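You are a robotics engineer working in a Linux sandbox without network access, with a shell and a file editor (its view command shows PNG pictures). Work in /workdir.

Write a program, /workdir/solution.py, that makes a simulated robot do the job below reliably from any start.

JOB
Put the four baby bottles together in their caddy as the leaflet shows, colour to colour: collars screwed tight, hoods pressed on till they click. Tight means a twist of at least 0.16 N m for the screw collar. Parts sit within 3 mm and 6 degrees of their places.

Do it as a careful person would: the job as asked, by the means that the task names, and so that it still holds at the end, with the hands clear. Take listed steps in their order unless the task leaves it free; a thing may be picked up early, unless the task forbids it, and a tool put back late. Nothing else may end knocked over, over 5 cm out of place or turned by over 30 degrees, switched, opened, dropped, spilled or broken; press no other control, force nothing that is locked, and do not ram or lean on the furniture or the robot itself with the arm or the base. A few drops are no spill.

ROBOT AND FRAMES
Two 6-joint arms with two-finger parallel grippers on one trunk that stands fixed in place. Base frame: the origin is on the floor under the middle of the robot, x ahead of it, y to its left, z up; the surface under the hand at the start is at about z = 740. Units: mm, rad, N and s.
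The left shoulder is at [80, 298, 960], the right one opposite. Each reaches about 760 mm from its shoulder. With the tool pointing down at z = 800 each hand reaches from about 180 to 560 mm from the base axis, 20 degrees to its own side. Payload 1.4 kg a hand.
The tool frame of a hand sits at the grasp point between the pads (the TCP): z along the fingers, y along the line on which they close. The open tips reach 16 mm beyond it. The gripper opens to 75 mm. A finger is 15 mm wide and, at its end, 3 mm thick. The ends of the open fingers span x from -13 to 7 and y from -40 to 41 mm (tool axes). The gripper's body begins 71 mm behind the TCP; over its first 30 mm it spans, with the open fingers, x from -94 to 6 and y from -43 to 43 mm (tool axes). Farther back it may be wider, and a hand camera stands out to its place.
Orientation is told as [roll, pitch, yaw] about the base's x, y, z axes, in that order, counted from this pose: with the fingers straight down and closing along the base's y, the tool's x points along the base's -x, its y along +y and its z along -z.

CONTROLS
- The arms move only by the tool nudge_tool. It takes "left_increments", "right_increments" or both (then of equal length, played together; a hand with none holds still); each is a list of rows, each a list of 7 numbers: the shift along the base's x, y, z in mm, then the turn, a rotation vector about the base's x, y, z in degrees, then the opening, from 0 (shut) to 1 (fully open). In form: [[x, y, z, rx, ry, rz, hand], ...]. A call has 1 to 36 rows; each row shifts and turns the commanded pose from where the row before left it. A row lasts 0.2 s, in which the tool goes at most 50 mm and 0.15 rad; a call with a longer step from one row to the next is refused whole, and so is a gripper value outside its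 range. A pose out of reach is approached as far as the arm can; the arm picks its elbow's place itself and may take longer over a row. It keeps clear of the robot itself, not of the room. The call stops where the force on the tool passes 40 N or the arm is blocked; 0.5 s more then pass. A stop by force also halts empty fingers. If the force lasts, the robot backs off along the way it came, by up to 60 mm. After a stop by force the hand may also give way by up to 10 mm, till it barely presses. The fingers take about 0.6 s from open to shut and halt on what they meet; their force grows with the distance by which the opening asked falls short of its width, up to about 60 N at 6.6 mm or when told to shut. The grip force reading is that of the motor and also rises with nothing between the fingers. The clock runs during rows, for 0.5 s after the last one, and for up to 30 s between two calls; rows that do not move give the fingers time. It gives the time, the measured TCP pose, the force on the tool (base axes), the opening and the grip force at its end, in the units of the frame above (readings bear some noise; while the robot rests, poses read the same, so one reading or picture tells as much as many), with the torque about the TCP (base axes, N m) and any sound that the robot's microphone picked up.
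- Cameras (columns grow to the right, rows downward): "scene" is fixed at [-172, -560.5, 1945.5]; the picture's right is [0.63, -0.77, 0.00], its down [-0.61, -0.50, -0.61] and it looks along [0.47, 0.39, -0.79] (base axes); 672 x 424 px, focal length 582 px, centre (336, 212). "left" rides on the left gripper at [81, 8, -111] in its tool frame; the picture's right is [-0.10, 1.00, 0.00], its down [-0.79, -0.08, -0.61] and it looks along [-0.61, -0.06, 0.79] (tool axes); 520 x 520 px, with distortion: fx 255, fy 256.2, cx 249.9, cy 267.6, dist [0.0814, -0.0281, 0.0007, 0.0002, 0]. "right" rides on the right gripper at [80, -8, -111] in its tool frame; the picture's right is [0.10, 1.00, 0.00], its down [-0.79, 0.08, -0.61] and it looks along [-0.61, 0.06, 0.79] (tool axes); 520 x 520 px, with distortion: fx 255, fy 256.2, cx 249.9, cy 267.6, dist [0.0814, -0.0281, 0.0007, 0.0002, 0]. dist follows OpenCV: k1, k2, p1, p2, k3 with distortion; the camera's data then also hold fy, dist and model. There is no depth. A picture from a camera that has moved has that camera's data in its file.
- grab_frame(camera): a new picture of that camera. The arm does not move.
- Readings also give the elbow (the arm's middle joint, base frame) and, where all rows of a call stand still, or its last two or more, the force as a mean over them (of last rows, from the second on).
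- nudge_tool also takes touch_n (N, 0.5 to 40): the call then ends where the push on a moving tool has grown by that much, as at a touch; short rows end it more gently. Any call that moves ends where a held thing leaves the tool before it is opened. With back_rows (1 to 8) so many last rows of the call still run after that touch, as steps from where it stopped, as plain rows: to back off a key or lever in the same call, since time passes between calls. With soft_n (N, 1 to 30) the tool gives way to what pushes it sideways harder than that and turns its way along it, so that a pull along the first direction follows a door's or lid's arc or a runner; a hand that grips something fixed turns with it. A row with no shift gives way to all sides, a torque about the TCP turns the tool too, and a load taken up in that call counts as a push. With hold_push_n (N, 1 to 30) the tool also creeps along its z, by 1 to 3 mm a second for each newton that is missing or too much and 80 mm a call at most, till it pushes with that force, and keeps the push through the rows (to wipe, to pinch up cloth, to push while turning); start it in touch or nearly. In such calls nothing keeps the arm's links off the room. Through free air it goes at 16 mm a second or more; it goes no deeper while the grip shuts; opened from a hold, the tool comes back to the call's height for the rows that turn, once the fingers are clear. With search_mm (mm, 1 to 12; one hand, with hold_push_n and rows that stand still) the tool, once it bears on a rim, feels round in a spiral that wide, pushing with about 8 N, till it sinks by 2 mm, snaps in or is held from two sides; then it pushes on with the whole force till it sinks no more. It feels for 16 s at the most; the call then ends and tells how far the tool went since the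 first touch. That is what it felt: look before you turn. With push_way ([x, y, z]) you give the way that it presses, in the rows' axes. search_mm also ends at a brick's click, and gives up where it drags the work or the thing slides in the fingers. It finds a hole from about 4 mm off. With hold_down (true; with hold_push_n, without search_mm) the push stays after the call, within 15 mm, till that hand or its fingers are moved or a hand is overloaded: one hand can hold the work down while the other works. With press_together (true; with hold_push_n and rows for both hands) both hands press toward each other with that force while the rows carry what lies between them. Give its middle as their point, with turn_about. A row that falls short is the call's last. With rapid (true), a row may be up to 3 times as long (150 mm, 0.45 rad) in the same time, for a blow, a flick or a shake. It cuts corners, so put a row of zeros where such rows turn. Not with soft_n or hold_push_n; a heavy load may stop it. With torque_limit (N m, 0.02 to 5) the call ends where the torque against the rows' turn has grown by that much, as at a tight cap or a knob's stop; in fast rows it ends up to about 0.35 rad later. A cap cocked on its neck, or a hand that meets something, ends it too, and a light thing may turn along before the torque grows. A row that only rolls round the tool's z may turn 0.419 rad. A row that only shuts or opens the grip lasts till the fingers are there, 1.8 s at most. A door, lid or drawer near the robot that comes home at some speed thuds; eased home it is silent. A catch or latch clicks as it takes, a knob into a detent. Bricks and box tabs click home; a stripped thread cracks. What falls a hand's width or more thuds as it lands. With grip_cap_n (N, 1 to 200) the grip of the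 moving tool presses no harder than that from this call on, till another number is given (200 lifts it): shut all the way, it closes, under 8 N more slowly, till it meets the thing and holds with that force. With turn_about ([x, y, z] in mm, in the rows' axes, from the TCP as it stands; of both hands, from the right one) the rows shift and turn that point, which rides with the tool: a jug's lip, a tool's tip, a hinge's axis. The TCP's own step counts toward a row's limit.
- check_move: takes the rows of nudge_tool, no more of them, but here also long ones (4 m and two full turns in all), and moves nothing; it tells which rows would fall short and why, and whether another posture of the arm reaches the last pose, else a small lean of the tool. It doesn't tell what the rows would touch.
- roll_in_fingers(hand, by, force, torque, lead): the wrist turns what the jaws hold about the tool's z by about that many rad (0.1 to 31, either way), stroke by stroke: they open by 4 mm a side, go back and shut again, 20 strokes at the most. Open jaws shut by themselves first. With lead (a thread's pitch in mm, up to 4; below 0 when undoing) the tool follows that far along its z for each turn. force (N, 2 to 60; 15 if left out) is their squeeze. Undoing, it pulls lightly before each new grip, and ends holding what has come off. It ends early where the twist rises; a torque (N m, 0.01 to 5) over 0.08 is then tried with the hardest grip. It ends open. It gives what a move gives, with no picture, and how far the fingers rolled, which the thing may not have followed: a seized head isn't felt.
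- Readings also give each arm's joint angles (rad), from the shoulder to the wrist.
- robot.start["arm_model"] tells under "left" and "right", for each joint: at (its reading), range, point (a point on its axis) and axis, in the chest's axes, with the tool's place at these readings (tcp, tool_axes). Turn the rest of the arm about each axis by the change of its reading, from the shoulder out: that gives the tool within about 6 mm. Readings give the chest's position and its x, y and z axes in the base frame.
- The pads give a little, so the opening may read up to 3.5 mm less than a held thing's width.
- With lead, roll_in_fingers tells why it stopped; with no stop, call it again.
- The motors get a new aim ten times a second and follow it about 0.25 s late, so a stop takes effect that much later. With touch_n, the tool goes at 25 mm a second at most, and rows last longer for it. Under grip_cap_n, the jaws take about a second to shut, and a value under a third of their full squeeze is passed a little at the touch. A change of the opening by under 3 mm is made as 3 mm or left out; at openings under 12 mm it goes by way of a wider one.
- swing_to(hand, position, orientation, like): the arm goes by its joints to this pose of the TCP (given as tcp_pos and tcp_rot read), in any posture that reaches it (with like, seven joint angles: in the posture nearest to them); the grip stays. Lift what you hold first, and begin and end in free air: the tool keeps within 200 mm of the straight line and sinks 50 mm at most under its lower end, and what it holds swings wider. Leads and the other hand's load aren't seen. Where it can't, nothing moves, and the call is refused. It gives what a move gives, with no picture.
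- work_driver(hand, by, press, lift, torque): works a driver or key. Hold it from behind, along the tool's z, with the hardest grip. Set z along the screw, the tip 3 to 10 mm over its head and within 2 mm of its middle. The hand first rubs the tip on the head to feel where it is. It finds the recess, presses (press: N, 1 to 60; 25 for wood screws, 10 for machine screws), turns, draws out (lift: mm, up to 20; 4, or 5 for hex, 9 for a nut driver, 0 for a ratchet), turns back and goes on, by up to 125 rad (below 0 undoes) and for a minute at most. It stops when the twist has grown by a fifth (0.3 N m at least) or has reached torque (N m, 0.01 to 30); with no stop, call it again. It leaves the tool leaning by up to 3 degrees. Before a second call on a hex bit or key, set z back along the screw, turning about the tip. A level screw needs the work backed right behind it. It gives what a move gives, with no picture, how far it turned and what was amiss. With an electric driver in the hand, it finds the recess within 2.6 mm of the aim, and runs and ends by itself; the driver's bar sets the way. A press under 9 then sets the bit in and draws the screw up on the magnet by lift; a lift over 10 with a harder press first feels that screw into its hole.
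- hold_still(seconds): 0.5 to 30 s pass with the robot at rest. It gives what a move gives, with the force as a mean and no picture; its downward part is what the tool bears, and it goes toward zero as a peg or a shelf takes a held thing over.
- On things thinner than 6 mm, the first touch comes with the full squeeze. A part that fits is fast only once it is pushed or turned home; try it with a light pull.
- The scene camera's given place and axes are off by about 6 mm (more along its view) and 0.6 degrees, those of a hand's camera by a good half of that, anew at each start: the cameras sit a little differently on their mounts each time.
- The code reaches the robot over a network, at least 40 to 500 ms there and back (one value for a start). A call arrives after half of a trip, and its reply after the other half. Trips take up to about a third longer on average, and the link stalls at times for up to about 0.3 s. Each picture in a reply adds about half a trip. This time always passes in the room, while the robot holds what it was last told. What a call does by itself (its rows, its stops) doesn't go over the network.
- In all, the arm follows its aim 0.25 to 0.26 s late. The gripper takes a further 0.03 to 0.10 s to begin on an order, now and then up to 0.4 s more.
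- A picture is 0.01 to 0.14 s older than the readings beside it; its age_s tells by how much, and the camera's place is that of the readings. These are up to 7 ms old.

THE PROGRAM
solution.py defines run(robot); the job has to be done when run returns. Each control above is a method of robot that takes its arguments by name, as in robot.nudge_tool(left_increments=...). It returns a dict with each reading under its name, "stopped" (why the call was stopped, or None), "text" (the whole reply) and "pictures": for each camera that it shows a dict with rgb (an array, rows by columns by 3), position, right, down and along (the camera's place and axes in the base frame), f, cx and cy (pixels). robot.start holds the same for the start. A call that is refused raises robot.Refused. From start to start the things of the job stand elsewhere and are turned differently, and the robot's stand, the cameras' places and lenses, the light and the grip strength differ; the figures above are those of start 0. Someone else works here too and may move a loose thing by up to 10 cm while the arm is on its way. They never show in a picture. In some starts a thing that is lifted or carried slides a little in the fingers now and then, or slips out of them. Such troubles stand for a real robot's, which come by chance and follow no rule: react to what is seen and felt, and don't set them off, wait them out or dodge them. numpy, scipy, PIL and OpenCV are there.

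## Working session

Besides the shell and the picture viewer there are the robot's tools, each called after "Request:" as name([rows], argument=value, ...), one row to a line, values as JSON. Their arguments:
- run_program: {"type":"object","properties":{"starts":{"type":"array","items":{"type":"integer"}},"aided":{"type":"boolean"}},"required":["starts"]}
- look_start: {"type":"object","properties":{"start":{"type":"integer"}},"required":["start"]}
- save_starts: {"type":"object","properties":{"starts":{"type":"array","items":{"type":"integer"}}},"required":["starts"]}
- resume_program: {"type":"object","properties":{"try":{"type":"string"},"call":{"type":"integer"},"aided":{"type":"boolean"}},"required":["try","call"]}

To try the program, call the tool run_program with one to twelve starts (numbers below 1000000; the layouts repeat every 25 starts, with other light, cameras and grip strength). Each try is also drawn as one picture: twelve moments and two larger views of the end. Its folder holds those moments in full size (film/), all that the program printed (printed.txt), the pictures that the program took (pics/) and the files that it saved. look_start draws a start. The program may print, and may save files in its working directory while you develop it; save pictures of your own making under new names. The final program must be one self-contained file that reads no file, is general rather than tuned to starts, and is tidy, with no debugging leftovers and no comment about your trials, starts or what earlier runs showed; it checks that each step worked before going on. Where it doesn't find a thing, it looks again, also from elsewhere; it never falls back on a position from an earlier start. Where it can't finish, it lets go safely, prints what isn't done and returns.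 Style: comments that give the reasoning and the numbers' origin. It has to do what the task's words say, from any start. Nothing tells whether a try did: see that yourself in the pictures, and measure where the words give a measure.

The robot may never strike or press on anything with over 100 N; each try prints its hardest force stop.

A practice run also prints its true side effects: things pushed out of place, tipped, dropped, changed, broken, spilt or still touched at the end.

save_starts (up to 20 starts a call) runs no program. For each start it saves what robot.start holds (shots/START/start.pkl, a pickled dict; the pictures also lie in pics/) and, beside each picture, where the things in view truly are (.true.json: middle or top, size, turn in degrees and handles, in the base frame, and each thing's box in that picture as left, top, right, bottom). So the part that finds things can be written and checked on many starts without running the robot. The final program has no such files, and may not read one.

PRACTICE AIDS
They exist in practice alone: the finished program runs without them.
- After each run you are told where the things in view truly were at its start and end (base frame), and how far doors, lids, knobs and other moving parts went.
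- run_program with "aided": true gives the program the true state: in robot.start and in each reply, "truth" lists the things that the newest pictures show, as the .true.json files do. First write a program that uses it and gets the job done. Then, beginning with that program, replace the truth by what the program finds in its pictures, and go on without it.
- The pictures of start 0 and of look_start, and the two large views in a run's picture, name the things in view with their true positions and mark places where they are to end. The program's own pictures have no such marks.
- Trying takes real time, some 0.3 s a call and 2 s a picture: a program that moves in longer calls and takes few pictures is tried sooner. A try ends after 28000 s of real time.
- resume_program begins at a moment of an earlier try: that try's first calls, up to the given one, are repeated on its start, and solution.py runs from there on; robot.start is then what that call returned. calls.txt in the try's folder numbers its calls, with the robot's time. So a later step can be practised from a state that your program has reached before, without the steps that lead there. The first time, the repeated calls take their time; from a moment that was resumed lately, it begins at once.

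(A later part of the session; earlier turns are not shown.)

```bash
cd /workdir; cat src/8_job.py
```

```text
# --------------------------------------------------------------------------- the job

CUP = Grip(13, (-24, 66), 75, 64.2, 50)
HANDLE = Grip(62, (36, 72), 75, 53.5, 50)           # a bottle in its cup, by the clear part and past all that is on it
RACK_TOP = Grip(67, (-18, 36), 75, 45, 30)          # across the rack's top plate
HOOK = Grip(-7.5, (-114, -66, 66, 114), 0, 0, 10, 16, fits=False)   # the shut fingers' tip, about a level axis
BAND = Grip(3, (-24, 48), 68, 52.5, 60)             # the collar's knurled band
TIPS = Grip(50.4, (-12, 48), 0, 0, 10, 16)          # shut fingers 3 mm over the hood's flat top
CLOCKWISE = -np.radians(np.arange(0, 360, 4))
TIGHT, CLICKED = 89.5, 100.5                        # heights over the bottle's foot of a collar and a hood that are home
TWIST = .17                                         # N m; the job asks for 0.16
PITCH = 3.8                                         # mm; the collar sinks by 5.5 mm on its way
RUN_DOWN = 600                                      # degrees; a collar goes down its thread in some 525
COMPASS = about(2, np.arange(12) * np.pi / 6)[..., 0]
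STEPS = ("bottle", "vent", "teat", "collar", "hood")


class Stroke:
    """A turn of a collar by one arm, in one lean, while it presses down."""

    def __init__(self, choices, lean, spins, press):
        self.side, self.lean, self.spins, self.press = choices.side, lean, spins, press
        self.backs, self.degrees = choices.back[lean, spins], 4 * (len(spins) - 1)

    def tools(self, collar):
        return BAND.tools(collar.position, UP, CLOCKWISE[self.spins])[self.lean]


class Job(Bench):
    """The leaflet's steps."""

    def __init__(self, robot):
        super().__init__(robot)
        self.done = {colour: [] for colour in COLOURS}
        self.nearer = 0                             # mm; how much nearer than usual the cups are wanted
        self.slides = 0                             # of the caddy; each one has to gain more than the one before

    def open_seats(self, kind):
        return [colour for colour in COLOURS if kind not in self.done[colour]]

    def parts(self, kind):
        """One loose part for each open seat of this kind, as far as they are known."""
        if kind in ("vent", "teat"):
            return self.loose(kind)[:len(self.open_seats(kind))]
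        return [body for colour in self.open_seats(kind) for body in self.loose(kind, colour)[:1]]

    def complete(self, *kinds):
        return all(len(self.parts(kind)) == len(self.open_seats(kind)) for kind in kinds)

    def attempt(self, step, *arguments, tries=20):
        """Repeat a step till it says that it is done.  A move that goes well counts as a quarter of a try."""
        self.shunned.clear()
        while tries > 0:
            try:
                self.planned = None
                self.recover()
                if step(*arguments):
                    return
                tries -= .25
            except (Trouble, self.robot.Refused) as trouble:
                print(f"Trying again: {trouble}.")
                tries -= 1
                # Where no plan was found at all, those that went wrong before get another chance.
                self.shunned[:] = [] if self.planned is None else self.shunned + [self.planned]
        raise Trouble("too many tries went wrong")

    def line_up(self):
        """Any two cups give the caddy's row.  Keep the cups on the best such row, and add guesses for its gaps."""
        cups, rows = self.loose("cup"), []
        for a, b in combinations(cups, 2):
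            steps = COLOURS.index(b.colour) - COLOURS.index(a.colour)
            if steps and abs(norm(b.position - a.position) / abs(steps) - SPACING) < 6:
                rows.append({colour: a.position + (b.position - a.position) * (step - COLOURS.index(a.colour)) / steps
                             for step, colour in enumerate(COLOURS)})
        if not rows:
            return False
        row = max(rows, key=lambda row: sum(cup.seen for cup in cups if norm(cup.position - row[cup.colour]) < 15))
        for colour, place in row.items():
            alike = [body for body in self.world.bodies if body.colour == colour]
            there = [body for body in alike if norm(body.position - place) < 20]
            cup = max((body for body in there if body.kind == "cup"), key=lambda body: body.seen, default=None)
            for body in alike:                      # the cups start empty, and there is one of each colour
                if body is not cup and (body in there or body.kind == "cup"):
                    self.world.remove(body)
            if not cup:
                self.world.add(Body("cup", colour, place, UP), spread(4, .4, .004))
        return True

    def find_all(self):
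        self.line_up()
        self.search(lambda: self.complete("cup", *STEPS), least=3)
        if not (self.line_up() and self.complete("cup")):
            raise Trouble("the caddy was not found")
        self.cups.update({cup.colour: cup for cup in self.parts("cup")})
        self.home = self.caddy()
        footprint(plate_of(self.home), self.ground.plates)
        self.ground.outline_things()
        self.rack_home = self.ground.rack
        return True

    # ---- the caddy

    def at_home(self, caddy, slack=0):
        """The job lets a thing end 5 cm and 30 degrees from its place; the slack takes up half of the margin."""
        distance, angle = gap(caddy, self.home)
        return (distance < 42.5 + 3.5 * slack) & (angle < np.radians(24.5 + 2.5 * slack))

    def best_slide(self, goals, further=lambda goal, blockers: 0):
        """The best place for the caddy, of its own and these, and the parts that stand in its way there.

        A bottle spins in its cup unless it is pressed down with some 24 N, which an arm gives up to
        550 mm from its shoulder.  A slide that has to be undone at the end is the last resort.
        """
        caddy, cups = self.caddy(), np.array([cup.position for cup in self.cups.values()])
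        goals = np.array([caddy, *goals])
        moved = apply(goals @ inverse(caddy), cups)
        far = np.min([norm(moved[..., :2] - shoulder[:2]) for shoulder in SHOULDER.values()], 0).max(1) + self.nearer
        slide = norm(moved - cups).max(1)
        stays = np.arange(len(goals)) == 0
        cost = (np.maximum(far[:, None] - (500, 535, 548), 0) @ (1, 2, 6) + .1 * slide + (20 + 8 * self.slides) * ~stays
                + 60 * ~self.at_home(goals, stays) + np.maximum(gap(goals, self.home)[0] - 45, 0))
        fixed, rim = distance_to((self.ground.heights() > 0) | ~self.ground.table), rim_of(PLATE)
        others = {b: b.points() for b in self.world.bodies if b not in self.stacks()}
        best = cost[0] + further(caddy, []), caddy, []
        for index in np.argsort(cost[1:]) + 1:
            if cost[index] >= best[0]:
                break
            way = between(caddy, goals[index], 4)
            if fixed[cells_of(apply(way, rim))].min() < min(10, fixed[cells_of(apply(caddy, rim))].min()):
                continue
            blockers = [b for b, points in others.items()
                        if (abs(apply(inverse(way), points)[..., :2]) < PLATE[:2] + 8).all(-1).any()]
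            total = cost[index] + sum(3 if b.kind == "bottle" else 8 for b in blockers)
            if total < best[0]:
                best = min(best, (total + further(goals[index], blockers), goals[index], blockers), key=lambda each: each[0])
        return best[1:]

    def move_caddy(self, goal, blockers):
        """Set aside one of the parts in the caddy's way, or else slide it.  False if nothing is moved."""
        if blockers:
            self.set_aside(min(blockers, key=lambda body: self.source(body).cost.min()), swept(self.caddy(), goal, 12))
            return True
        return not np.array_equal(goal, self.caddy()) and self.slide_caddy(goal)

    def tows(self, lengths):
        """Where the caddy gets when any one of its bottles is shifted by one of these lengths, any way."""
        shifts = np.vstack([length * COMPASS for length in lengths])
        return np.vstack([towed(self.caddy(), cup.position, shifts) for cup in self.cups.values()])

    def bring_caddy(self):
        """One move towards having the caddy near enough to press on.  True once no move is worth it."""
        if not self.open_seats("bottle"):
            return not self.move_caddy(*self.best_slide(self.tows(range(20, 141, 10))))
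        goals = [pose(about(2, angle) @ self.home[:3, :3], self.home[:3, 3] + (x, y, 0))
                 for x in range(-150, 1, 6) for y in range(-42, 43, 6) for angle in np.radians(np.arange(-24, 25, 2))]
        return not self.move_caddy(*self.best_slide(goals))

    def shift_caddy(self, body):
        """One move towards getting a part out from behind the bottles.  False if no move is worth it."""
        def fetching(goal, blockers):
            return np.inf if body in blockers else 15 * self.with_caddy(goal).source(body, *blockers).cost.min()

        caddy, stacks = self.caddy(), self.stacks()
        if body in stacks or not self.source(body, *stacks).cost.min() + RELAY < self.source(body).cost.min():
            return False
        goal, blockers = self.best_slide(self.tows((35, 70, 110)), fetching)
        if not self.move_caddy(goal, blockers):
            return False
        if not blockers:                            # at once, before the caddy is brought back
            self.set_aside(body, swept(caddy, self.caddy(), 40))
        return True

    def return_caddy(self):
        if self.at_home(self.caddy(), 1):
            return True
        goals = self.tows(range(20, 141, 10))
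        if not self.slide_caddy(goals[np.hypot(*gap(goals, self.home) * np.array([[1], [100]])).argmin()]):
            raise Trouble("the caddy cannot be put back")
        return False

    def slide_caddy(self, goal):
        """Slide the caddy by an empty cup, which turns it at will, or else by a bottle.  False if no arm can."""
        caddy, offers = self.caddy(), []
        after = self.room(*self.stacks())
        for cup in self.cups.values():
            motion, before = goal @ inverse(caddy), self.room(cup)
            end, grip, extra = apply(motion, cup.position[None])[0], CUP, norm(cup.position - caddy[:3, 3]) / 60
            if cup.kind == "bottle":
                distance, angle = gap(towed(caddy, cup.position, end - cup.position), goal)
                motion, grip, extra = pose(np.eye(3), end - cup.position), HANDLE, 10 + (distance + 100 * angle) / 3
            for side in SIDE:
                here = Choices(self.world, before, side, grip, cup.position, UP)
                there = Choices(self.world, after, side, grip, end, UP, spins=SPINS + turn_of(motion[:3, :3])[2])
                cost = here.cost + there.cost + extra
                best = np.unravel_index(cost.argmin(), cost.shape)
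                offers.append((cost[best], side, cup, grip, motion, here.tools[best], here.back[best], there.back[best]))
        cost, side, cup, grip, motion, tool, back, away = min(offers, key=lambda offer: offer[0])
        if cost == np.inf:
            return False
        arm = self.use(side)
        arm.opening = grip.opening
        self.approach(arm, cup, tool, back)
        arm.shut(grip.force)
        if abs(arm.width - grip.width) > 4:
            raise Trouble("the caddy is not in the fingers")
        start, self.slides = arm.tool, self.slides + 1
        try:
            arm.haul(motion @ start)
        finally:
            moved = levelled(arm.tool @ inverse(start), cup.position)
            if grip is HANDLE:
                moved = towed(caddy, cup.position, apply(moved, cup.position[None])[0] - cup.position) @ inverse(caddy)
            self.world.move(self.stacks(), moved, spread(4, 0, 0, .03 if grip is CUP else .08))
        arm.relax()
        arm.open(grip.opening)
        arm.back = away
        arm.leave()
        self.find_caddy()
        return True

    # ---- the rack

    def shift_rack(self, body):
        """One move towards having the rack where the hand gets at this part.  False if no move is worth it.

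        It stays within 38 mm and 22 degrees of its place, so it need not be put back.
        """
        rack, home, least = self.ground.rack, self.rack_home, self.source(body).cost.min() - RELAY
        if least < 0 or norm(self.ground.off_rack(body.position[None])[0]) > 160:
            return False
        others = {b: b.points() for b in self.world.bodies if norm((b.position - rack[:3, 3])[:2]) < 300}
        fixed, rim = distance_to((self.ground.board > 0) | footprint(plate_of(self.caddy())) | ~self.ground.table), rim_of(RACK_FOOT)
        fetching = {b: np.inf if b is body or b.placed else RELAY + self.source(b).cost.min() for b in others}

        def beside(racks, points):
            return (abs(apply(inverse(racks), points)[..., :2]) - RACK_FOOT[:2]).max(-1).min()

        best = None
        for angle in np.radians((0, -11, 11, -22, 22)):
            for shift in 38 * COMPASS:
                goal = pose(about(2, angle) @ home[:3, :3], home[:3, 3] + shift)
                way = between(rack, goal, 4)
                blockers = [b for b, points in others.items() if beside(way, points) < min(8, beside(rack, points) - 1)]
                cost = abs(angle) + sum(fetching[b] for b in blockers)
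                if cost < least and fixed[cells_of(apply(way, rim))].min() >= min(10, fixed[cells_of(apply(rack, rim))].min()):
                    cost += self.with_rack(goal).source(body, *blockers).cost.min()
                    if cost < least:
                        least, best = cost, (goal, blockers)
        if best is None:
            return False
        goal, blockers = best
        if blockers:
            self.set_aside(min(blockers, key=fetching.get), widened(footprint(apply(np.array([rack, goal]), rim)), 40))
            return True
        return self.move_rack(goal)

    def move_rack(self, goal):
        """Lift the rack a little by the middle of its top plate and set it down at the goal.  False if no arm can."""
        rack, room, offers = self.ground.rack, self.with_rack(np.eye(4)).room(), []
        for side in SIDE:
            here, there = (Choices(self.world, room, side, RACK_TOP, place[:3, 3], UP, [8 * UP],
                                   turn_of(place[:3, :3])[2] + np.array([0, np.pi])) for place in (rack, goal))
            cost = here.cost + there.cost
            best = np.unravel_index(cost.argmin(), cost.shape)
            offers.append((cost[best], side, here.tools[best], there.tools[best]))
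        cost, side, tool, end = min(offers, key=lambda offer: offer[0])
        if cost == np.inf:
            return False
        arm = self.use(side)
        arm.opening, self.planned = RACK_TOP.opening, tool
        arm.travel(arm.joints([shifted(tool, STANDOFF * UP)])[0], self.room())
        arm.back, self.rack_lost = STANDOFF * UP, True
        for over in (25, 0):
< truncated lines 275-305 >
...     """Whether a part is on its seat.  Level and low enough, it is round or in the part below, which centres it.

        A collar gets the benefit of the doubt: it hooks into its thread at once, so that the bottle
        would come up with it, and the press of the first stroke rights it anyway.
        """
        off = body.position - self.cups[colour].position - SEATS[body.kind].height * UP
        lowest, highest, tilt = (-8, 3.5, 2.5 * tilt) if body.kind == "collar" else (-3.5, 2.3, tilt)
        return norm(off[:2]) < 4.5 and lowest < off[2] < highest and body.axis[2] > np.cos(np.radians(tilt))

    def found_seated(self, kind):
        """Try whether a missing part has fallen home, where it does not stand out from the colours round it."""
        for colour in self.open_seats(kind):
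            own = {"vent": "blue", "teat": "tan"}.get(kind, colour)
            if not self.complete(kind) and not self.lying_on(kind, colour) and not (own == colour and self.loose(kind, own)):
                guess = Body(kind, own, self.cups[colour].position + SEATS[kind].height * UP, UP)
                self.inspect(self.world.add(guess, spread(1.5, 1.5, .03)).position)
                if guess.seen < 2:
                    self.world.remove(guess)
        return self.complete(kind)

    def merge(self, body, colour, height):
        """From now on the part is one body with its bottle.  What it hides is no longer looked for."""
        self.done[colour].append(body.kind)
        if body.kind == "bottle":
            self.world.remove(self.cups[colour])
            body.placed, self.cups[colour] = True, body
            body.layers.append(("cup", colour, -height))
            return
        self.world.remove(body)
        hidden, stack = {"teat": "vent", "hood": "teat"}.get(body.kind), self.cups[colour]
        stack.layers = [layer for layer in stack.layers if layer[0] != hidden] + [(body.kind, body.colour, height)]

    def fit(self, kind):
        """One move towards having a part of this kind on each bottle.  True once all four are there."""
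        self.ground.outline_things()
        for colour in self.open_seats(kind):
            for body in self.lying_on(kind, colour):
                if body.seen < 4 and not self.seated(body, colour, 2.5):
                    self.inspect(body.position, kind)
                if body not in self.world.bodies:
                    return False
                if self.seated(body, colour) or kind == "hood" and (kind, colour) in self.snapped:
                    if self.caddy_ready or kind not in ("collar", "hood"):
                        self.merge(body, colour, self.finish(body))
                        return False
        colours = self.open_seats(kind)
        if not colours:
            return True
        if self.complete(kind):                     # a later part that the map lacks could be run into
            self.search(lambda: self.complete(*STEPS), most=4)
        if not self.complete(kind):
            if not (self.search(lambda: self.complete(kind), kind) or self.found_seated(kind)):
                raise Trouble(f"a {kind} is missing")
            return False
        if not self.caddy_ready:
            self.caddy_ready = self.bring_caddy()
            return False
        bodies = self.parts(kind)
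        for body in bodies:
            if body.tipped:
                if not (self.shift_rack(body) or self.shift_caddy(body)):
                    self.stand_up(body)
                return False
        sources, seats = [self.source(body) for body in bodies], [self.seat(kind, colour) for colour in colours]
        fitting = np.array([[body.colour in (colour, "blue", "tan") and self.lying_on(kind, colour) in ([], [body])
                             for colour in colours] for body in bodies])
        for stops in ([], None):
            if stops is None:
                stops = self.stops(bodies[0])
            ways = [[cheapest(source, [seat], stops) for seat in seats] for source in sources]
            costs = np.array([[way[0] for way in row] for row in ways])
            pairs = zip(*linear_sum_assignment(np.where(fitting, np.minimum(costs, 60 if stops else 3 * RELAY), 1000)))
            row, column = min(pairs, key=lambda pair: costs[pair])
            if costs[row, column] < 2 * RELAY:
                break
        if self.shift_rack(bodies[row]) or self.shift_caddy(bodies[row]):
            return False
        if costs[row, column] == np.inf:
            self.make_room(bodies[row], colours[column], stops)
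        else:
            self.carry(bodies[row], sources[row], ways[row][column][1])
        return False

    def make_room(self, body, colour, stops):
        """No grip brings a part: set aside a neighbour that is in the way, draw the part nearer, or look again."""
        def cost(*without):
            return cheapest(self.source(body, *without), [self.seat(body.kind, colour, *without)], stops)[0]

        places = np.array([body.position, self.cups[colour].position])
        others = {b: norm((places - b.position)[:, :2]).min() for b in self.world.bodies
                  if b is not body and not b.placed and b.seen >= 2}
        others = {b: distance / 50 + self.source(b).cost.min() for b, distance in others.items() if distance < 160}
        if cost(*(b for b in others if others[b] < np.inf)) < np.inf:
            self.set_aside(min(others, key=lambda b: others[b] + min(cost(b), 30)),
                           distance_to(footprint(places[:1]) | footprint(places[1:])) < 130)
        elif not (body.kind == "collar" and body.upright and self.drag(body)):
            self.inspect(body.position, body.kind)
            raise Trouble(f"there is no way to bring the {body.colour} {body.kind}")

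    def drag(self, collar):
        """Draw a collar nearer with a fingertip in its hole.  False if there is no way.

        To reach farther than a grip can, the hand has to lie so flat that its camera must be at the side.
        """
        room, offers = self.room(collar), []
        dip = -17 * UP                              # from 9 mm over the hole, till the finger's flank lies on its rim
        for side, shoulder in SHOULDER.items():
            inward = unit((shoulder - collar.position) * (1, 1, 0))
            for way in about(2, np.radians(np.arange(-45, 46, 15))) @ inward:
                for shift in np.outer((50, 75, 100), way):
                    if room.distance(collar.position + np.linspace(0, 1, 9)[:, None] * shift).min() < RADIUS["collar"]:
                        continue
                    choices = Choices(self.world, room, side, HOOK, collar.position + 26 * UP - 5 * way, cross(way, UP),
                                      [dip, dip + shift / 2, dip + shift], np.radians(np.arange(0, 360, 3)))
                    best = np.unravel_index(choices.cost.argmin(), choices.cost.shape)
                    after = Station(self.world, room, GRIPS["collar"], collar.position + shift, UP, [20 * UP]).cost.min()
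                    offers.append((choices.cost[best] + min(after, 10), side, shift, choices.tools[best], choices.back[best]))
        cost, *way = min(offers, key=lambda offer: offer[0], default=[np.inf])
        if cost == np.inf:
            return False
        side, shift, tool, back = way
        arm = self.use(side)
        arm.opening = 0.0
        tool = self.approach(arm, collar, tool, back)
        for step in dip, dip + shift + 8 * unit(shift):
            arm.line(shifted(tool, step), 4)
        collar.position = collar.position + shift
        self.world.loosen(collar, collar.rest_spread(8))
        arm.back = STANDOFF * UP
        arm.leave()
        self.look(arm)
        return True

    # ---- screwing and pressing

    def stroke(self, collar, presses, least, most):
        """The longest clockwise stroke between these degrees, under the first of these presses that allows one."""
        room = self.room(collar, *self.beneath(collar.position))
        sunk = [-6 * UP]                            # the hand sinks under the press
        both_arms = [Choices(self.world, room, side, BAND, collar.position, UP, sunk, CLOCKWISE) for side in SIDE]
        for press in presses:
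            offers = []
            for choices in both_arms:
                cost = np.where(most_press(choices.side, choices.q) >= press, choices.cost, np.inf)
                cost = np.where(cost < 5, cost, np.inf)
                for degrees in range(most, least - 1, -12):
                    spins = (np.arange(len(CLOCKWISE))[:, None] + np.arange(degrees // 4 + 1)) % len(CLOCKWISE)
                    total = 12 * cost[:, spins].mean(2) - degrees
                    lean, first = np.unravel_index(total.argmin(), total.shape)
                    offers.append((total[lean, first], choices, lean, spins[first]))
            total, choices, lean, spins = min(offers, key=lambda offer: offer[0])
            if total < np.inf:
                return Stroke(choices, lean, spins, press)
        raise Trouble(f"no arm can turn the {collar.colour} collar")

    def twist(self, arm, collar, stroke, **options):
        """Shut, press, turn and let go.  Gives why the turn stopped, if it did."""
        tools = stroke.tools(collar)
        arm.settle(tools[0], step=4)
        arm.shut(BAND.force)
        if abs(arm.width - BAND.width) > 2.5:
            raise Trouble(f"the {collar.colour} collar is not rightly in the fingers")
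        path = arm.joints(tools @ inverse(tools[0]) @ arm.tool) - arm.q
        stop = arm.follow([arm.q] * 4, np.linspace(0, stroke.press, 5)[1:])
        # Counted from where the press has left the joints: the links give some 6 mm, which takes a tenth off it.
        stop = stop or arm.follow(arm.q + path[1:], stroke.press, **options)
        if not stop:
            arm.follow([arm.q] * 3, np.linspace(stroke.press, 0, 4)[1:])
            arm.relax()
        arm.open(BAND.opening)
        arm.back = stroke.backs[gap(tools, arm.tool)[1].argmin()]
        bottle = self.cups[collar.colour]
        collar.turned += stroke.degrees * (not stop)
        height = (collar.position - bottle.position) @ bottle.axis - PITCH * stroke.degrees / 360
        self.world.loosen(bottle, spread(1, 0, 0))
        self.world.attach(collar, bottle, max(height, TIGHT), spread(.5, 1.2, .01))
        return stop

    def begin(self, collar, stroke):
        arm = self.use(stroke.side)
        arm.opening = BAND.opening
        self.approach(arm, collar, stroke.tools(collar)[0], stroke.backs[0])
        return arm

    def rewind(self, arm, collar, stroke):
        """Take the open fingers back round the collar."""
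        tools = stroke.tools(collar)
        arm.must(arm.follow(arm.joints(tools[gap(tools, arm.tool)[1].argmin()::-2])))
        arm.back = stroke.backs[0]
        self.look(arm)

    def screw(self, collar):
        """Run the collar down and tighten it.

        The bottle turns along in its cup at about 0.0085 N m for each newton of press.  So 24 N
        leave the collar at 0.2 N m, and no stroke can strip the thread.
        """
        if collar.turned < RUN_DOWN:
            stroke = self.stroke(collar, (12,), 36, 180)
            arm = self.begin(collar, stroke)
            while True:
                arm.must(self.twist(arm, collar, stroke))
                if collar.turned >= RUN_DOWN:
                    break
                self.rewind(arm, collar, stroke)
            arm.leave()
        stroke = self.stroke(collar, range(27, 19, -1), 36, 60)
        arm, tight = self.begin(collar, stroke), False
        for count in range(6):                      # two strokes to tighten, then others to feel that it holds
            if count:
                self.rewind(arm, collar, stroke)
            stop = self.twist(arm, collar, stroke, **({"torque_limit": TWIST} if count > 1 else {}))
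            tight = "torque" in (stop or "")
            if tight:
                break
            if "blocked" in (stop or ""):           # the press was more than the arm can give here
                stroke.press -= 1.5
            else:
                arm.must(stop)
        arm.leave()
        self.look(arm)
        if not tight:
            raise Trouble(f"the {collar.colour} collar does not get tight")
        return TIGHT

    def click(self, hood):
        """Press the hood with the shut fingers till it is heard to snap on, which takes some 18 N."""
        room, offers = self.room(hood, *self.beneath(hood.position)), []
        for side in SIDE:
            choices = Choices(self.world, room, side, TIPS, hood.position, UP)
            press = np.minimum(np.nan_to_num(most_press(side, choices.q)), 28)
            best = np.unravel_index((choices.cost - press).argmin(), press.shape)
            offers.append((choices.cost[best] - press[best], side, press[best], choices.tools[best], choices.back[best]))
        cost, side, press, tool, back = min(offers, key=lambda offer: offer[0])
        if cost == np.inf:
            raise Trouble(f"no arm can press the {hood.colour} hood")
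        arm = self.use(side)
        arm.opening = 0.0
        tool = self.approach(arm, hood, tool, back)
        arm.line(shifted(tool, -4.5 * UP), 2)
        arm.follow([arm.q] * 12, np.linspace(0, press, 13)[1:])
        arm.follow([arm.q] * 3, np.linspace(press, 0, 4)[1:])
        arm.leave()
        self.world.loosen(hood, spread(1, 1.5, .01))
        self.look(arm)
        if arm.handled not in self.snapped:
            raise Trouble(f"the {hood.colour} hood did not click")
        return CLICKED

    def finish(self, body):
        """Do what a part on its seat still needs.  Gives its height there."""
        if body.kind not in ("collar", "hood"):
            return SEATS[body.kind].height
        try:
            height = self.screw(body) if body.kind == "collar" else self.click(body)
        except Trouble:                             # a nearer caddy allows a harder press; three failures are worth a slide
            self.nearer, self.caddy_ready = self.nearer + 8, False
            raise
        self.nearer = 0
        return height

    def work(self):
        self.survey()
        self.attempt(self.find_all, tries=4)
        for kind in STEPS:
            self.attempt(self.fit, kind)
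        self.attempt(self.return_caddy, tries=6)

    def park(self):
        for arm in self.arms.values():
            arm.park(self.room())
        return True

    def withdraw(self):
        """Done or not, the hands end empty and clear."""
        self.leaving = True
        self.attempt(self.park, tries=6)


def run(robot):
    job = Job(robot)
    for task in job.work, job.withdraw:
        try:
            task()
        except Trouble as trouble:
            print(f"Giving up: {trouble}.")
    for colour in COLOURS:
        missing = [kind for kind in STEPS if kind not in job.done[colour]]
        if missing:
            print(f"Not done on the {colour} bottle: {', '.join(missing)}.")
```

```bash
cd /workdir; cat src/7_bench.py
```

```text
# --------------------------------------------------------------------------- looking and fetching

def lookout(side, heading, reach, height, tilt, roll):
    """The posture for a hand so far from its shoulder, leant outward and rolled (degrees; arrays too)."""
    heading, tilt, roll = np.radians([SIDE[side] * heading, tilt, SIDE[side] * roll])
    facing = about(2, heading)
    place = SHOULDER[side] * (1, 1, 0) + facing[..., 0] * np.expand_dims(reach, -1) + UP * np.expand_dims(height, -1)
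    return solve_chain(side, pose(facing @ about(1, -tilt) @ about(2, roll) @ DOWN, place))


# A near and a far arc of overlapping pictures cover all that an arm can reach.
SWEEP = [(35, 230, 960, 0, 0), (-10, 230, 960, 0, 20), (-50, 300, 995, 0, 0), (-50, 420, 980, 10, -30),
         (-25, 490, 960, 20, 30), (-10, 360, 990, 5, -50), (10, 470, 960, 20, -20), (30, 420, 980, 10, 40)]
LOOKOUTS = np.reshape(np.meshgrid(np.arange(-60, 49, 18), (250, 330, 410, 490), 990, (0, 15, 30), np.arange(-90, 91, 45)), (5, -1))
LATTICE = np.stack(np.meshgrid(*(np.arange(a, b, 25) for a, b in WORK_AREA.T), TABLE + 15), -1).reshape(-1, 3)

# A part that catches on a rim is lifted and tried again: in the middle, then round it.
ASIDES = np.array([(0, 0, 0), (0, 0, 0), (2, 0, 0), (-2, 0, 0), (0, 2, 0), (0, -2, 0), *(2.6 * CORNERS)])
# Where someone may have put the caddy, seen from where it was: up to 10 cm away, and turned.
CADDY_MOVES = np.array([pose(about(2, angle), np.array([x, y, 0])) for angle in np.radians(np.arange(-45, 46, 3))
                        for x in range(-114, 115, 6) for y in range(-114, 115, 6) if np.hypot(x, y) < 120])


class Bench:
    """The table as the robot knows it, and how a part is found, taken and put down."""

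    def __init__(self, robot):
        self.robot, self.world, self.ground = robot, Map(dict(MOUNT)), Ground()
        self.planned, self.shunned = None, []       # the tool's pose being worked towards; those that led to trouble
        self.snapped = set()                        # the parts that were heard to snap home
        self.arms = {side: Arm(robot, side, self.world, self.snapped) for side in SIDE}
        self.cups, self.lenses = self.world.cups, {}
        self.home = self.rack_home = None           # where the caddy and the rack stood before the robot moved them
        self.rack_lost = self.leaving = False       # leaving: the work is over, and only the hands still matter
        self.caddy_ready = False                    # whether it stands near enough to work on
        self.doubt = np.ones(len(LATTICE))          # how likely an unknown part is at each lattice point

    def caddy(self):
        return caddy_pose(np.array([self.cups[colour].position for colour in COLOURS]))

    def room(self, *without):
        bodies = [body for body in self.world.bodies if body not in without]
        return Room(self.world, self.ground.heights(), bodies, self.caddy() if self.cups else None, self.shunned)

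    def with_rack(self, rack):
        """The bench as it would be with the rack at this pose."""
        bench = copy.copy(self)
        bench.ground = copy.copy(self.ground)
        bench.ground.rack = rack
        return bench

    def with_caddy(self, caddy):
        """The bench as it would be with the caddy at this pose."""
        bench, moved = copy.copy(self), {body: copy.copy(body) for body in self.stacks()}
        for body in moved.values():
            body.position = apply(caddy @ inverse(self.caddy()), body.position[None])[0]
        bench.world, bench.cups = copy.copy(self.world), {colour: moved[cup] for colour, cup in self.cups.items()}
        bench.world.bodies = [moved.get(body, body) for body in self.world.bodies]
        return bench

    def use(self, side):
        """The arm of this side, with the other one out of its way."""
        for arm in self.arms.values():
            if arm.side != side and not arm.parked:
                arm.park(self.room())
        return self.arms[side]

    # ---- looking

    def picture(self, arm):
        reply = self.robot.grab_frame(camera=arm.side)
        arm.listen(reply)
        return View(reply["pictures"][arm.side])

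    def look(self, arm, astray=None):
        view, mount, held = self.picture(arm), self.world.mounts[arm.side], []
        view.hide_fingers(mount, arm.width)
        view.in_rack = inverse(self.ground.rack) @ self.camera(arm)
        if arm.load:
            arm.load.check(view, mount, arm.width, arm.tool[2, :3], self.solids(arm.side, arm.q, view))
            held = solids_of(arm.load.body.layers, *arm.load.in_view(mount))
        was_lost = self.caddy_lost
        self.world.observe(arm.side, arm.q, view, held, astray)
        self.ground.carve(view, self.camera(arm), held + self.solids(arm.side, arm.q, view))
        if self.caddy_lost and not was_lost:
            raise Trouble("the caddy is not where it was")
        return view

    @property
    def caddy_lost(self):
        return self.world.caddy_missed >= 2

    def camera(self, arm):
        return self.world.camera(arm.side, arm.q)[0]

    def solids(self, side, q, view):
        return [solid for solids in self.world.ahead(view, self.world.camera(side, q)[0]).values() for solid in solids]

    def sees(self, body):
        return body in self.world.bodies and body.last == self.world.looks

    def in_sight(self, side, postures, points, room):
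        """How well the camera shows each point (columns) in each posture (rows): 0 for not, 1 from 300 mm."""
        view, cameras = self.lenses[side], self.world.tool(side, postures) @ self.world.mounts[side]
        own, eyes = apply(inverse(cameras), points), cameras[:, None, :3, 3]
        seen = view.shows(view.project(own)) & (own[..., 2] > 30) & (norm(own) < 480)
        for height in (35, 55, 75, 100):
            share = (TABLE + height - points[:, 2:]) / (eyes[..., 2:] - points[:, 2:])
            seen &= (room.heights[cells_of(points + share * (eyes - points))] < height) | (share[..., 0] < 0)
        return seen * np.minimum(300 / norm(own), 1.5)

    def survey(self):
        """Sweep both cameras over the table, and learn the cameras' mounts and the arms' errors."""
        shots, room = [], self.room()
        for side in SIDE:
            arm = self.use(side)
            for view in SWEEP:
                arm.travel(lookout(side, *view), room)
                shots.append((side, arm.q, self.picture(arm)))
            views = [view for _, _, view in shots[-len(SWEEP):]]
            self.world.mounts[side], self.lenses[side] = find_mount(side, views, arm.width), views[0]
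            for view in views:
                view.hide_fingers(self.world.mounts[side], arm.width)
        for _ in range(2):                          # the first pass only finds the arms' errors
            self.world.restart()
            for shot in shots:
                self.world.observe(*shot)
        for side, q, view in shots:
            self.ground.carve(view, self.world.camera(side, q)[0], self.solids(side, q, view))
        self.ground.outline_table()
        self.ground.outline_things()
        self.world.table = widened(self.ground.table, -20)
        self.doubt *= self.ground.table[cells_of(LATTICE)]
        room = self.room()
        for side, q, _ in shots:
            self.doubt[self.in_sight(side, q[None], LATTICE, room)[0] > 0] *= .3

    def suspect(self, place):
        """A part is gone from here.  It is most likely near: others move things by 10 cm at the most."""
        near = np.exp(-(norm(LATTICE[:, :2] - place[:2]) / 110) ** 2)
        self.doubt = np.maximum(self.doubt, (.03 + near) * self.ground.table[cells_of(LATTICE)])

    def look_at(self, points, weights, visited, astray=None):
        """Look at as much of these points as one picture shows, not from where it was tried.

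        Gives the arm, its picture and which points that shows.
        """
        room, offers = self.room(), []
        for arm in [arm for arm in self.arms.values() if arm.load] or self.arms.values():
            postures = lookout(arm.side, *LOOKOUTS)
            postures = postures[(margins(postures) > (.1, .1, .3, .1, .1, .1)).all(1)]
            postures = postures[room.clearance(arm.side, postures, OPEN) >= 25]
            seen = self.in_sight(arm.side, postures, points, room)
            gain = seen @ weights / (3 + abs(postures - arm.q).max(1) + arm.parked)
            for q in [arm.q] + [q for side, q in visited if side == arm.side]:
                gain *= np.minimum(abs(postures - q).max(1) / .6, 1) ** 2
            offers.append((gain.max(), arm.side, postures[gain.argmax()], seen[gain.argmax()] > 0))
        _, side, posture, seen = max(offers, key=lambda offer: offer[0])
        arm = self.use(side)
        visited += [(side, arm.q), (side, posture)]
        if not arm.load:
            arm.opening = OPEN
        arm.travel(posture, room)
        return arm, self.look(arm, astray), seen

    def search(self, found, astray=None, least=0, most=14):
        """Look from wherever most is still to be seen, till `found()` holds."""
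        visited = []
        for count in range(most):
            if count >= least and found():
                return True
            unsure = [b.position + HEIGHT[b.kind] * UP for b in self.world.bodies if b.seen < 2]
            weights = np.r_[self.doubt, np.full(len(unsure), 20 * self.doubt.max())]
            _, _, seen = self.look_at(np.vstack([LATTICE, *unsure]), weights, visited, astray)
            self.doubt[seen[:len(LATTICE)]] *= .3
        return found()

    def inspect(self, place, astray=None):
        """Look at a place from two new sides."""
        visited = []
        for _ in range(2):
            self.look_at(place + 40 * CORNERS, np.ones(4), visited, astray)

    def find_caddy(self):
        """Find the caddy after a move: the place where its colours fit best is tried, till each cup was seen."""
        cups, visited, since = list(self.cups.values()), [], self.world.looks
        places = self.caddy() @ CADDY_MOVES
        stacks = self.stacks()
        for _ in range(8):
            points = apply(self.caddy(), np.array([(x, y, 60) for x in range(-200, 201, 50) for y in (-60, 0, 60)], float))
            arm, view, _ = self.look_at(points, np.ones(len(points)), visited)
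            if sum(map(self.sees, cups)) < 2:
                motions, fit = places @ inverse(self.caddy()), 0
                for cup in cups:
                    layers = [layer for layer in cup.layers if layer[1] == cup.colour]
                    points = np.vstack(list(rings_of(layers, cup.position, cup.axis, 5))[:len(layers)]).reshape(-1, 3)
                    pixels = view.project(apply(inverse(self.camera(arm)) @ motions, points))
                    fit += view.coloured(cup.colour, pixels, .3).mean(1)    # out of sight: neither for nor against
                self.world.move(stacks, motions[fit.argmax()], spread(6, 0, 0, .05))
                for body in [b for b in self.world.bodies if b not in stacks and self.beneath(b.position)]:
                    self.world.remove(body)         # it was a moved cup, taken for something else
                self.look(arm)
                since = self.world.looks - 1
            if all(cup.last > since for cup in cups):
                footprint(plate_of(self.caddy()), self.ground.plates)
                self.caddy_ready = False
                return
        raise Trouble("the caddy was not found again")

    def find_rack(self):
        """Outline the rack anew, from many sides."""
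        points, visited = np.vstack([apply(self.ground.rack, rim_of(RACK_FOOT + (out, out, 0))) for out in (10, 70)]), []
        self.ground.forget_rack()
        weights = np.ones(len(points))
        for _ in range(6):
            weights[self.look_at(points, weights, visited)[2]] *= .3
        self.ground.outline_things()
        self.rack_lost = False

    def loose(self, kind, colour=None):
        """The parts of a kind that are not yet in place and were seen twice, the latest first."""
        bodies = [b for b in self.world.bodies if b.kind == kind and colour in (None, b.colour) and b.seen >= 2
                  and (kind == "cup" or not b.placed)]
        return sorted(bodies, key=lambda body: -body.last)

    # ---- planning

    def beneath(self, position):
        """The cup at this place with all that is in it."""
        return [b for b in self.world.bodies if b.placed and norm((b.position - position)[:2]) < 25]

    def stacks(self):
        """All that moves with the caddy."""
        return [b for b in self.world.bodies if b.placed or self.beneath(b.position) and b.position[2] > TABLE + 4]

    def way_out(self, body):
        """The shifts that get a part free of what it lies in or under."""
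        if self.beneath(body.position):
            return [SEATS[body.kind].rise * UP]
        if body.kind == "vent" and body.upright:    # it hangs in the rack, or leans on it
            return [45 * body.axis, 90 * body.axis]
        points, away = body.points(), unit(self.ground.off_rack(body.position[None])[0])
        out = next((out for out in range(0, 80, 5) if norm(self.ground.off_rack(points + out * away)).min() > 6), 0)
        return [out * away + 4 * UP, out * away + 20 * UP] if out else [20 * UP]

    def source(self, body, *without):
        room = self.room(body, *self.beneath(body.position), *without)
        place = self.world, room, grips_for(body), body.position, body.axis, self.way_out(body)
        station = Station(*place)
        if body.kind == "vent" and not body.upright and station.cost.min() > 3:
            return min([station] + [Station(*place, skew=skew) for skew in SKEWS], key=lambda each: each.cost.min())
        return station

    def stops(self, body, barred=None, tilts=None, count=18):
        """Free places on the table where this part could be set down as it lies, or at these tilts; if tilted, in 8 ways."""
        room = self.room(body)
        free = distance_to((room.heights > 0) | widened(~self.ground.table, 25) | (False if barred is None else barred))
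        places = [(x, y, TABLE) for x in range(250, 640, 15) for y in range(-570, 571, 15)]
        places = np.array([p for p in places if min(norm((p - s)[:2]) for s in SHOULDER.values()) < 580])
        # Room for the part and the fingers; the more and the nearer the middle, where both arms get, the better.
        room_left = free[cells_of(places)] - RADIUS[body.kind]
        order = np.argsort(-np.minimum(room_left, 45) + abs(places[:, 1]) / 20 + abs(places[:, 0] - 360) / 20)
        chosen = []
        for place in places[order[room_left[order] > 14]]:
            if len(chosen) < count and all(norm(place - other) > 55 for other in chosen):
                chosen.append(place)
        stations = []
        lying = [TIPPED[body.kind][0]] + [180] * int(body.axis[2] < -.95) if body.tipped else [RESTS[body.kind][0][0]]
        for tilt in tilts or lying:
            for heading in np.arange(8 if tilt % 180 else 1) * np.pi / 4:
                axis = about(2, heading) @ about(1, np.radians(tilt)) @ UP
                points = body.points((np.zeros(3), axis))
                offset = -np.r_[points.mean(0)[:2], points[:, 2].min()]
                stations += [Station(self.world, room, grips_for(body), place + offset, axis, [20 * UP])
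                             for place in chosen if free[cells_of(place + offset + points)].min() > 10]
        return stations

    # ---- taking and putting

    def approach(self, arm, body, tool, back):
        """Bring the fingers round a part, looking on the way, as someone may move it.  Gives the pose reached."""
        inside, planned, glimpses = body.in_view(tool), body.position, 0
        in_caddy = body.placed or body.kind == "collar" and body in self.stacks()
        self.planned, arm.handled = tool, (body.kind, body.colour)
        arm.travel(arm.joints([shifted(tool, back)])[0], self.room())
        arm.back = back
        # The last look is from 3 mm higher on the part, where a small error meets neither table nor flange.
        for shift in (None, .5 * back + 3 * body.axis, 3 * body.axis):
            if shift is not None:
                arm.settle(shifted(tool, shift), 2 + norm(shift) / 20, 2.5 + norm(shift) / 20)
            view = self.look(arm)
            # What is out of sight is taken to be where it was seen last; a moved caddy shows in any look.
            glimpses += self.sees(body) or in_caddy or body.exposed(view, self.camera(arm)) < .5
            if body not in self.world.bodies or norm(body.position - planned) > 15 or shift is not None and not glimpses:
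                if not glimpses:
                    self.world.remove(body)
                self.suspect(planned)
                raise Trouble(f"the {body.colour} {body.kind} is not where it was")
            tool = aimed(tool, inside, body.position, body.axis)
        for _ in range(3):                          # a light part is easily nudged on the last millimetres
            arm.settle(tool, step=4)
            self.look(arm)
            tool = aimed(tool, inside, body.position, body.axis)
            if arm.near(tool, 2, 2.5):
                return tool
        if gap(arm.tool, tool)[0] > 7:
            raise Trouble(f"the hand does not get to the {body.colour} {body.kind}")
        return tool

    def take(self, body, source, option):
        choices, lean = source.options[option]
        arm, grip = self.use(choices.side), choices.grip
        arm.opening = choices.opening
        _, tool, back = choices.best(lean)
        self.approach(arm, body, tool, back)
        arm.shut(grip.force)
        if abs(arm.width - grip.width) > grip.slack:
            self.world.loosen(body, body.rest_spread(8))
            raise Trouble(f"the fingers closed to {arm.width:.0f} mm on the {body.colour} {body.kind}")
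        arm.load, start = Load(body, grip, arm.tool), arm.tool
        self.world.remove(body)
        arm.back = source.shifts[-1]
        for shift in source.shifts:
            arm.line(shifted(start, shift), 6)
        if arm.width < grip.width - 4.5:            # it creeps out over its taper: put it back while it is still held
            arm.line(start, 6)
            arm.load, arm.back = None, back
            self.world.add(body, body.rest_spread(8))
            raise Trouble(f"the {body.colour} {body.kind} does not hold in the fingers")
        arm.back = None
        self.look(arm)
        return arm

    def lower(self, arm, station, tool):
        """Bring the part in the hand down on a station.  False if it slid in the fingers on the way."""
        load, base, anchor = arm.load, station.base, arm.load.anchor
        height, rise, near, release = SEATS[load.body.kind] if base else (0, 20, 6, -.5)

        # A squeezed teat is 1.5 mm farther from the camera than it looks, and cocks on the vent's knob from 2 mm on.
        allowance = 1.5 * (load.body.kind == "teat") * unit(tool[:3, 0] * (1, 1, 0))

        def goal(over):                             # a seat is where the map has it now
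            place = base.position + height * UP + allowance if base else station.position
            return aimed(tool, load.inside, place + over * UP, station.axis)

        arm.travel(arm.joints([goal(rise + 6)])[0], self.room())
        self.look(arm)
        if load.anchor is not anchor:
            return False
        arm.settle(goal(rise), 2, 3)
        arm.back = rise * UP
        arm.settle(goal(near), 1.5, 3)
        for aside in ASIDES:
            for _ in range(4 if base else 0):
                self.look(arm)
                if load.anchor is not anchor:
                    return False
                if arm.near(shifted(goal(near), aside), .9, 1.7):
                    break
                arm.settle(shifted(goal(near), aside), .7, 1.4)
            if release == near:
                return True
            # No farther than the seat: pressed on it, a leaning hand gives way sideways.
            arm.line(shifted(arm.tool, (goal(release)[2, 3] - arm.tool[2, 3]) * UP), 3)
            if not base or arm.tool[2, 3] - goal(0)[2, 3] < 3:
                return True
            arm.line(shifted(arm.tool, (goal(near)[2, 3] - arm.tool[2, 3]) * UP), 4)
        arm.leave()
        self.inspect(base.position)                 # the part in the hand may have hidden its seat
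        raise Trouble(f"the {load.body.colour} {load.body.kind} does not go down on its seat")

    def put(self, arm, station):
        """Set the part in the hand down at a station, planning for the way that it truly lies in the fingers."""
        load, base = arm.load, station.base
        kind, colour = load.body.kind, load.body.colour
        for _ in range(3):
            cost, tool, back = station.way(arm)
            if cost == np.inf:
                raise Trouble(f"the {colour} {kind} cannot be put there as it lies in the fingers")
            self.planned = tool
            if self.lower(arm, station, tool):
                break
            arm.leave()
        else:
            raise Trouble(f"the {colour} {kind} keeps sliding in the fingers")
        arm.relax()
        level = base.position[2] + SEATS[kind].height if base else station.position[2]
        body, arm.load = Body(kind, colour, np.r_[apply(arm.tool, load.inside[0][None])[0, :2], level], station.axis), None
        if kind != "vent" and station.axis[2] < 1:  # it falls upright, or lies as only a tumbled part does
            body.askew = station.axis[2] < np.cos(np.radians(TIPPED[kind][1] + 1))
            body.position, body.axis = (body.position, body.axis) if body.askew else (np.r_[body.position[:2], TABLE], UP)
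        body.seen = 1
        self.world.add(body, spread(2, 2, .04) if base and kind != "bottle" else body.rest_spread(3))
        arm.open(load.grip.opening)
        arm.back = back
        arm.leave()
        self.look(arm, kind)
        if not self.sees(body):
            self.suspect(body.position)
            if kind == "teat" and body in self.world.bodies:
                self.world.remove(body)             # a cocked teat can pass for a level one where that is expected

    def put_anywhere(self, arm):
        """Set the part in the hand down on the table, as nearly as it rests as the hand can."""
        rest = RESTS[arm.load.body.kind][0][0]
        for tilt in sorted([rest, *range(12, 181, 24)], key=lambda tilt: abs(tilt - rest)):
            ways = [(stop.way(arm)[0], stop) for stop in self.stops(arm.load.body, tilts=[tilt])]
            cost, stop = min(ways, key=lambda way: way[0], default=(np.inf, None))
            if cost < np.inf:
                return self.put(arm, stop)
        raise Trouble("there is no place to set a part down")

    def carry(self, body, source, target):
        self.put(self.take(body, source, (source.cost + target.cost).argmin()), target)

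    def stand_up(self, body):
        """One move towards having a tipped part upright.  It may have to be turned round or laid on its side first."""
        source, targets, stops = self.source(body), [], self.stops(body, count=6)
        for tilt in np.linspace(0, TIPPED[body.kind][1], 4):
            targets += self.stops(body, tilts=[tilt], count=6)
            cost, first = cheapest(source, targets, stops)
            if cost < 3 * RELAY:
                break
        if cost == np.inf:
            self.inspect(body.position, body.kind)
            raise Trouble(f"there is no way to stand the {body.colour} {body.kind} up")
        self.carry(body, source, first)

    def set_aside(self, body, barred):
        source, stops = self.source(body), self.stops(body, barred)
        costs = [(source.cost + stop.cost).min() for stop in stops]
        if min(costs, default=np.inf) == np.inf:
            raise Trouble(f"the {body.colour} {body.kind} is in the way and cannot be moved")
        self.carry(body, source, stops[np.argmin(costs)])

    def recover(self):
        """After trouble: draw the hands back, and leave them empty."""
        for arm in self.arms.values():
            # A part that keeps meeting the table does not lie in the fingers as it seems to.  It is let go there.
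            if arm.load and (abs(arm.width - arm.load.grip.width) > arm.load.grip.slack + 2.5
                             or arm.load.bumps >= 2 and arm.tool[2, 3] < TABLE + HEIGHT["bottle"]):
                arm.load = None
                self.suspect(arm.tool[:3, 3])
            if not arm.load and not arm.opening:
                arm.relax()
                arm.open(arm.width + 14)
            arm.leave()
        if self.caddy_lost and not self.leaving:
            before = self.caddy()
            try:
                self.find_caddy()
            finally:
                self.home = self.caddy() @ inverse(before) @ self.home
        if self.rack_lost and not self.leaving:
            before = self.ground.rack
            self.find_rack()
            self.rack_home = self.ground.rack @ inverse(before) @ self.rack_home
        for arm in self.arms.values():
            if arm.load:
                self.look(arm)
                self.put_anywhere(arm)
```

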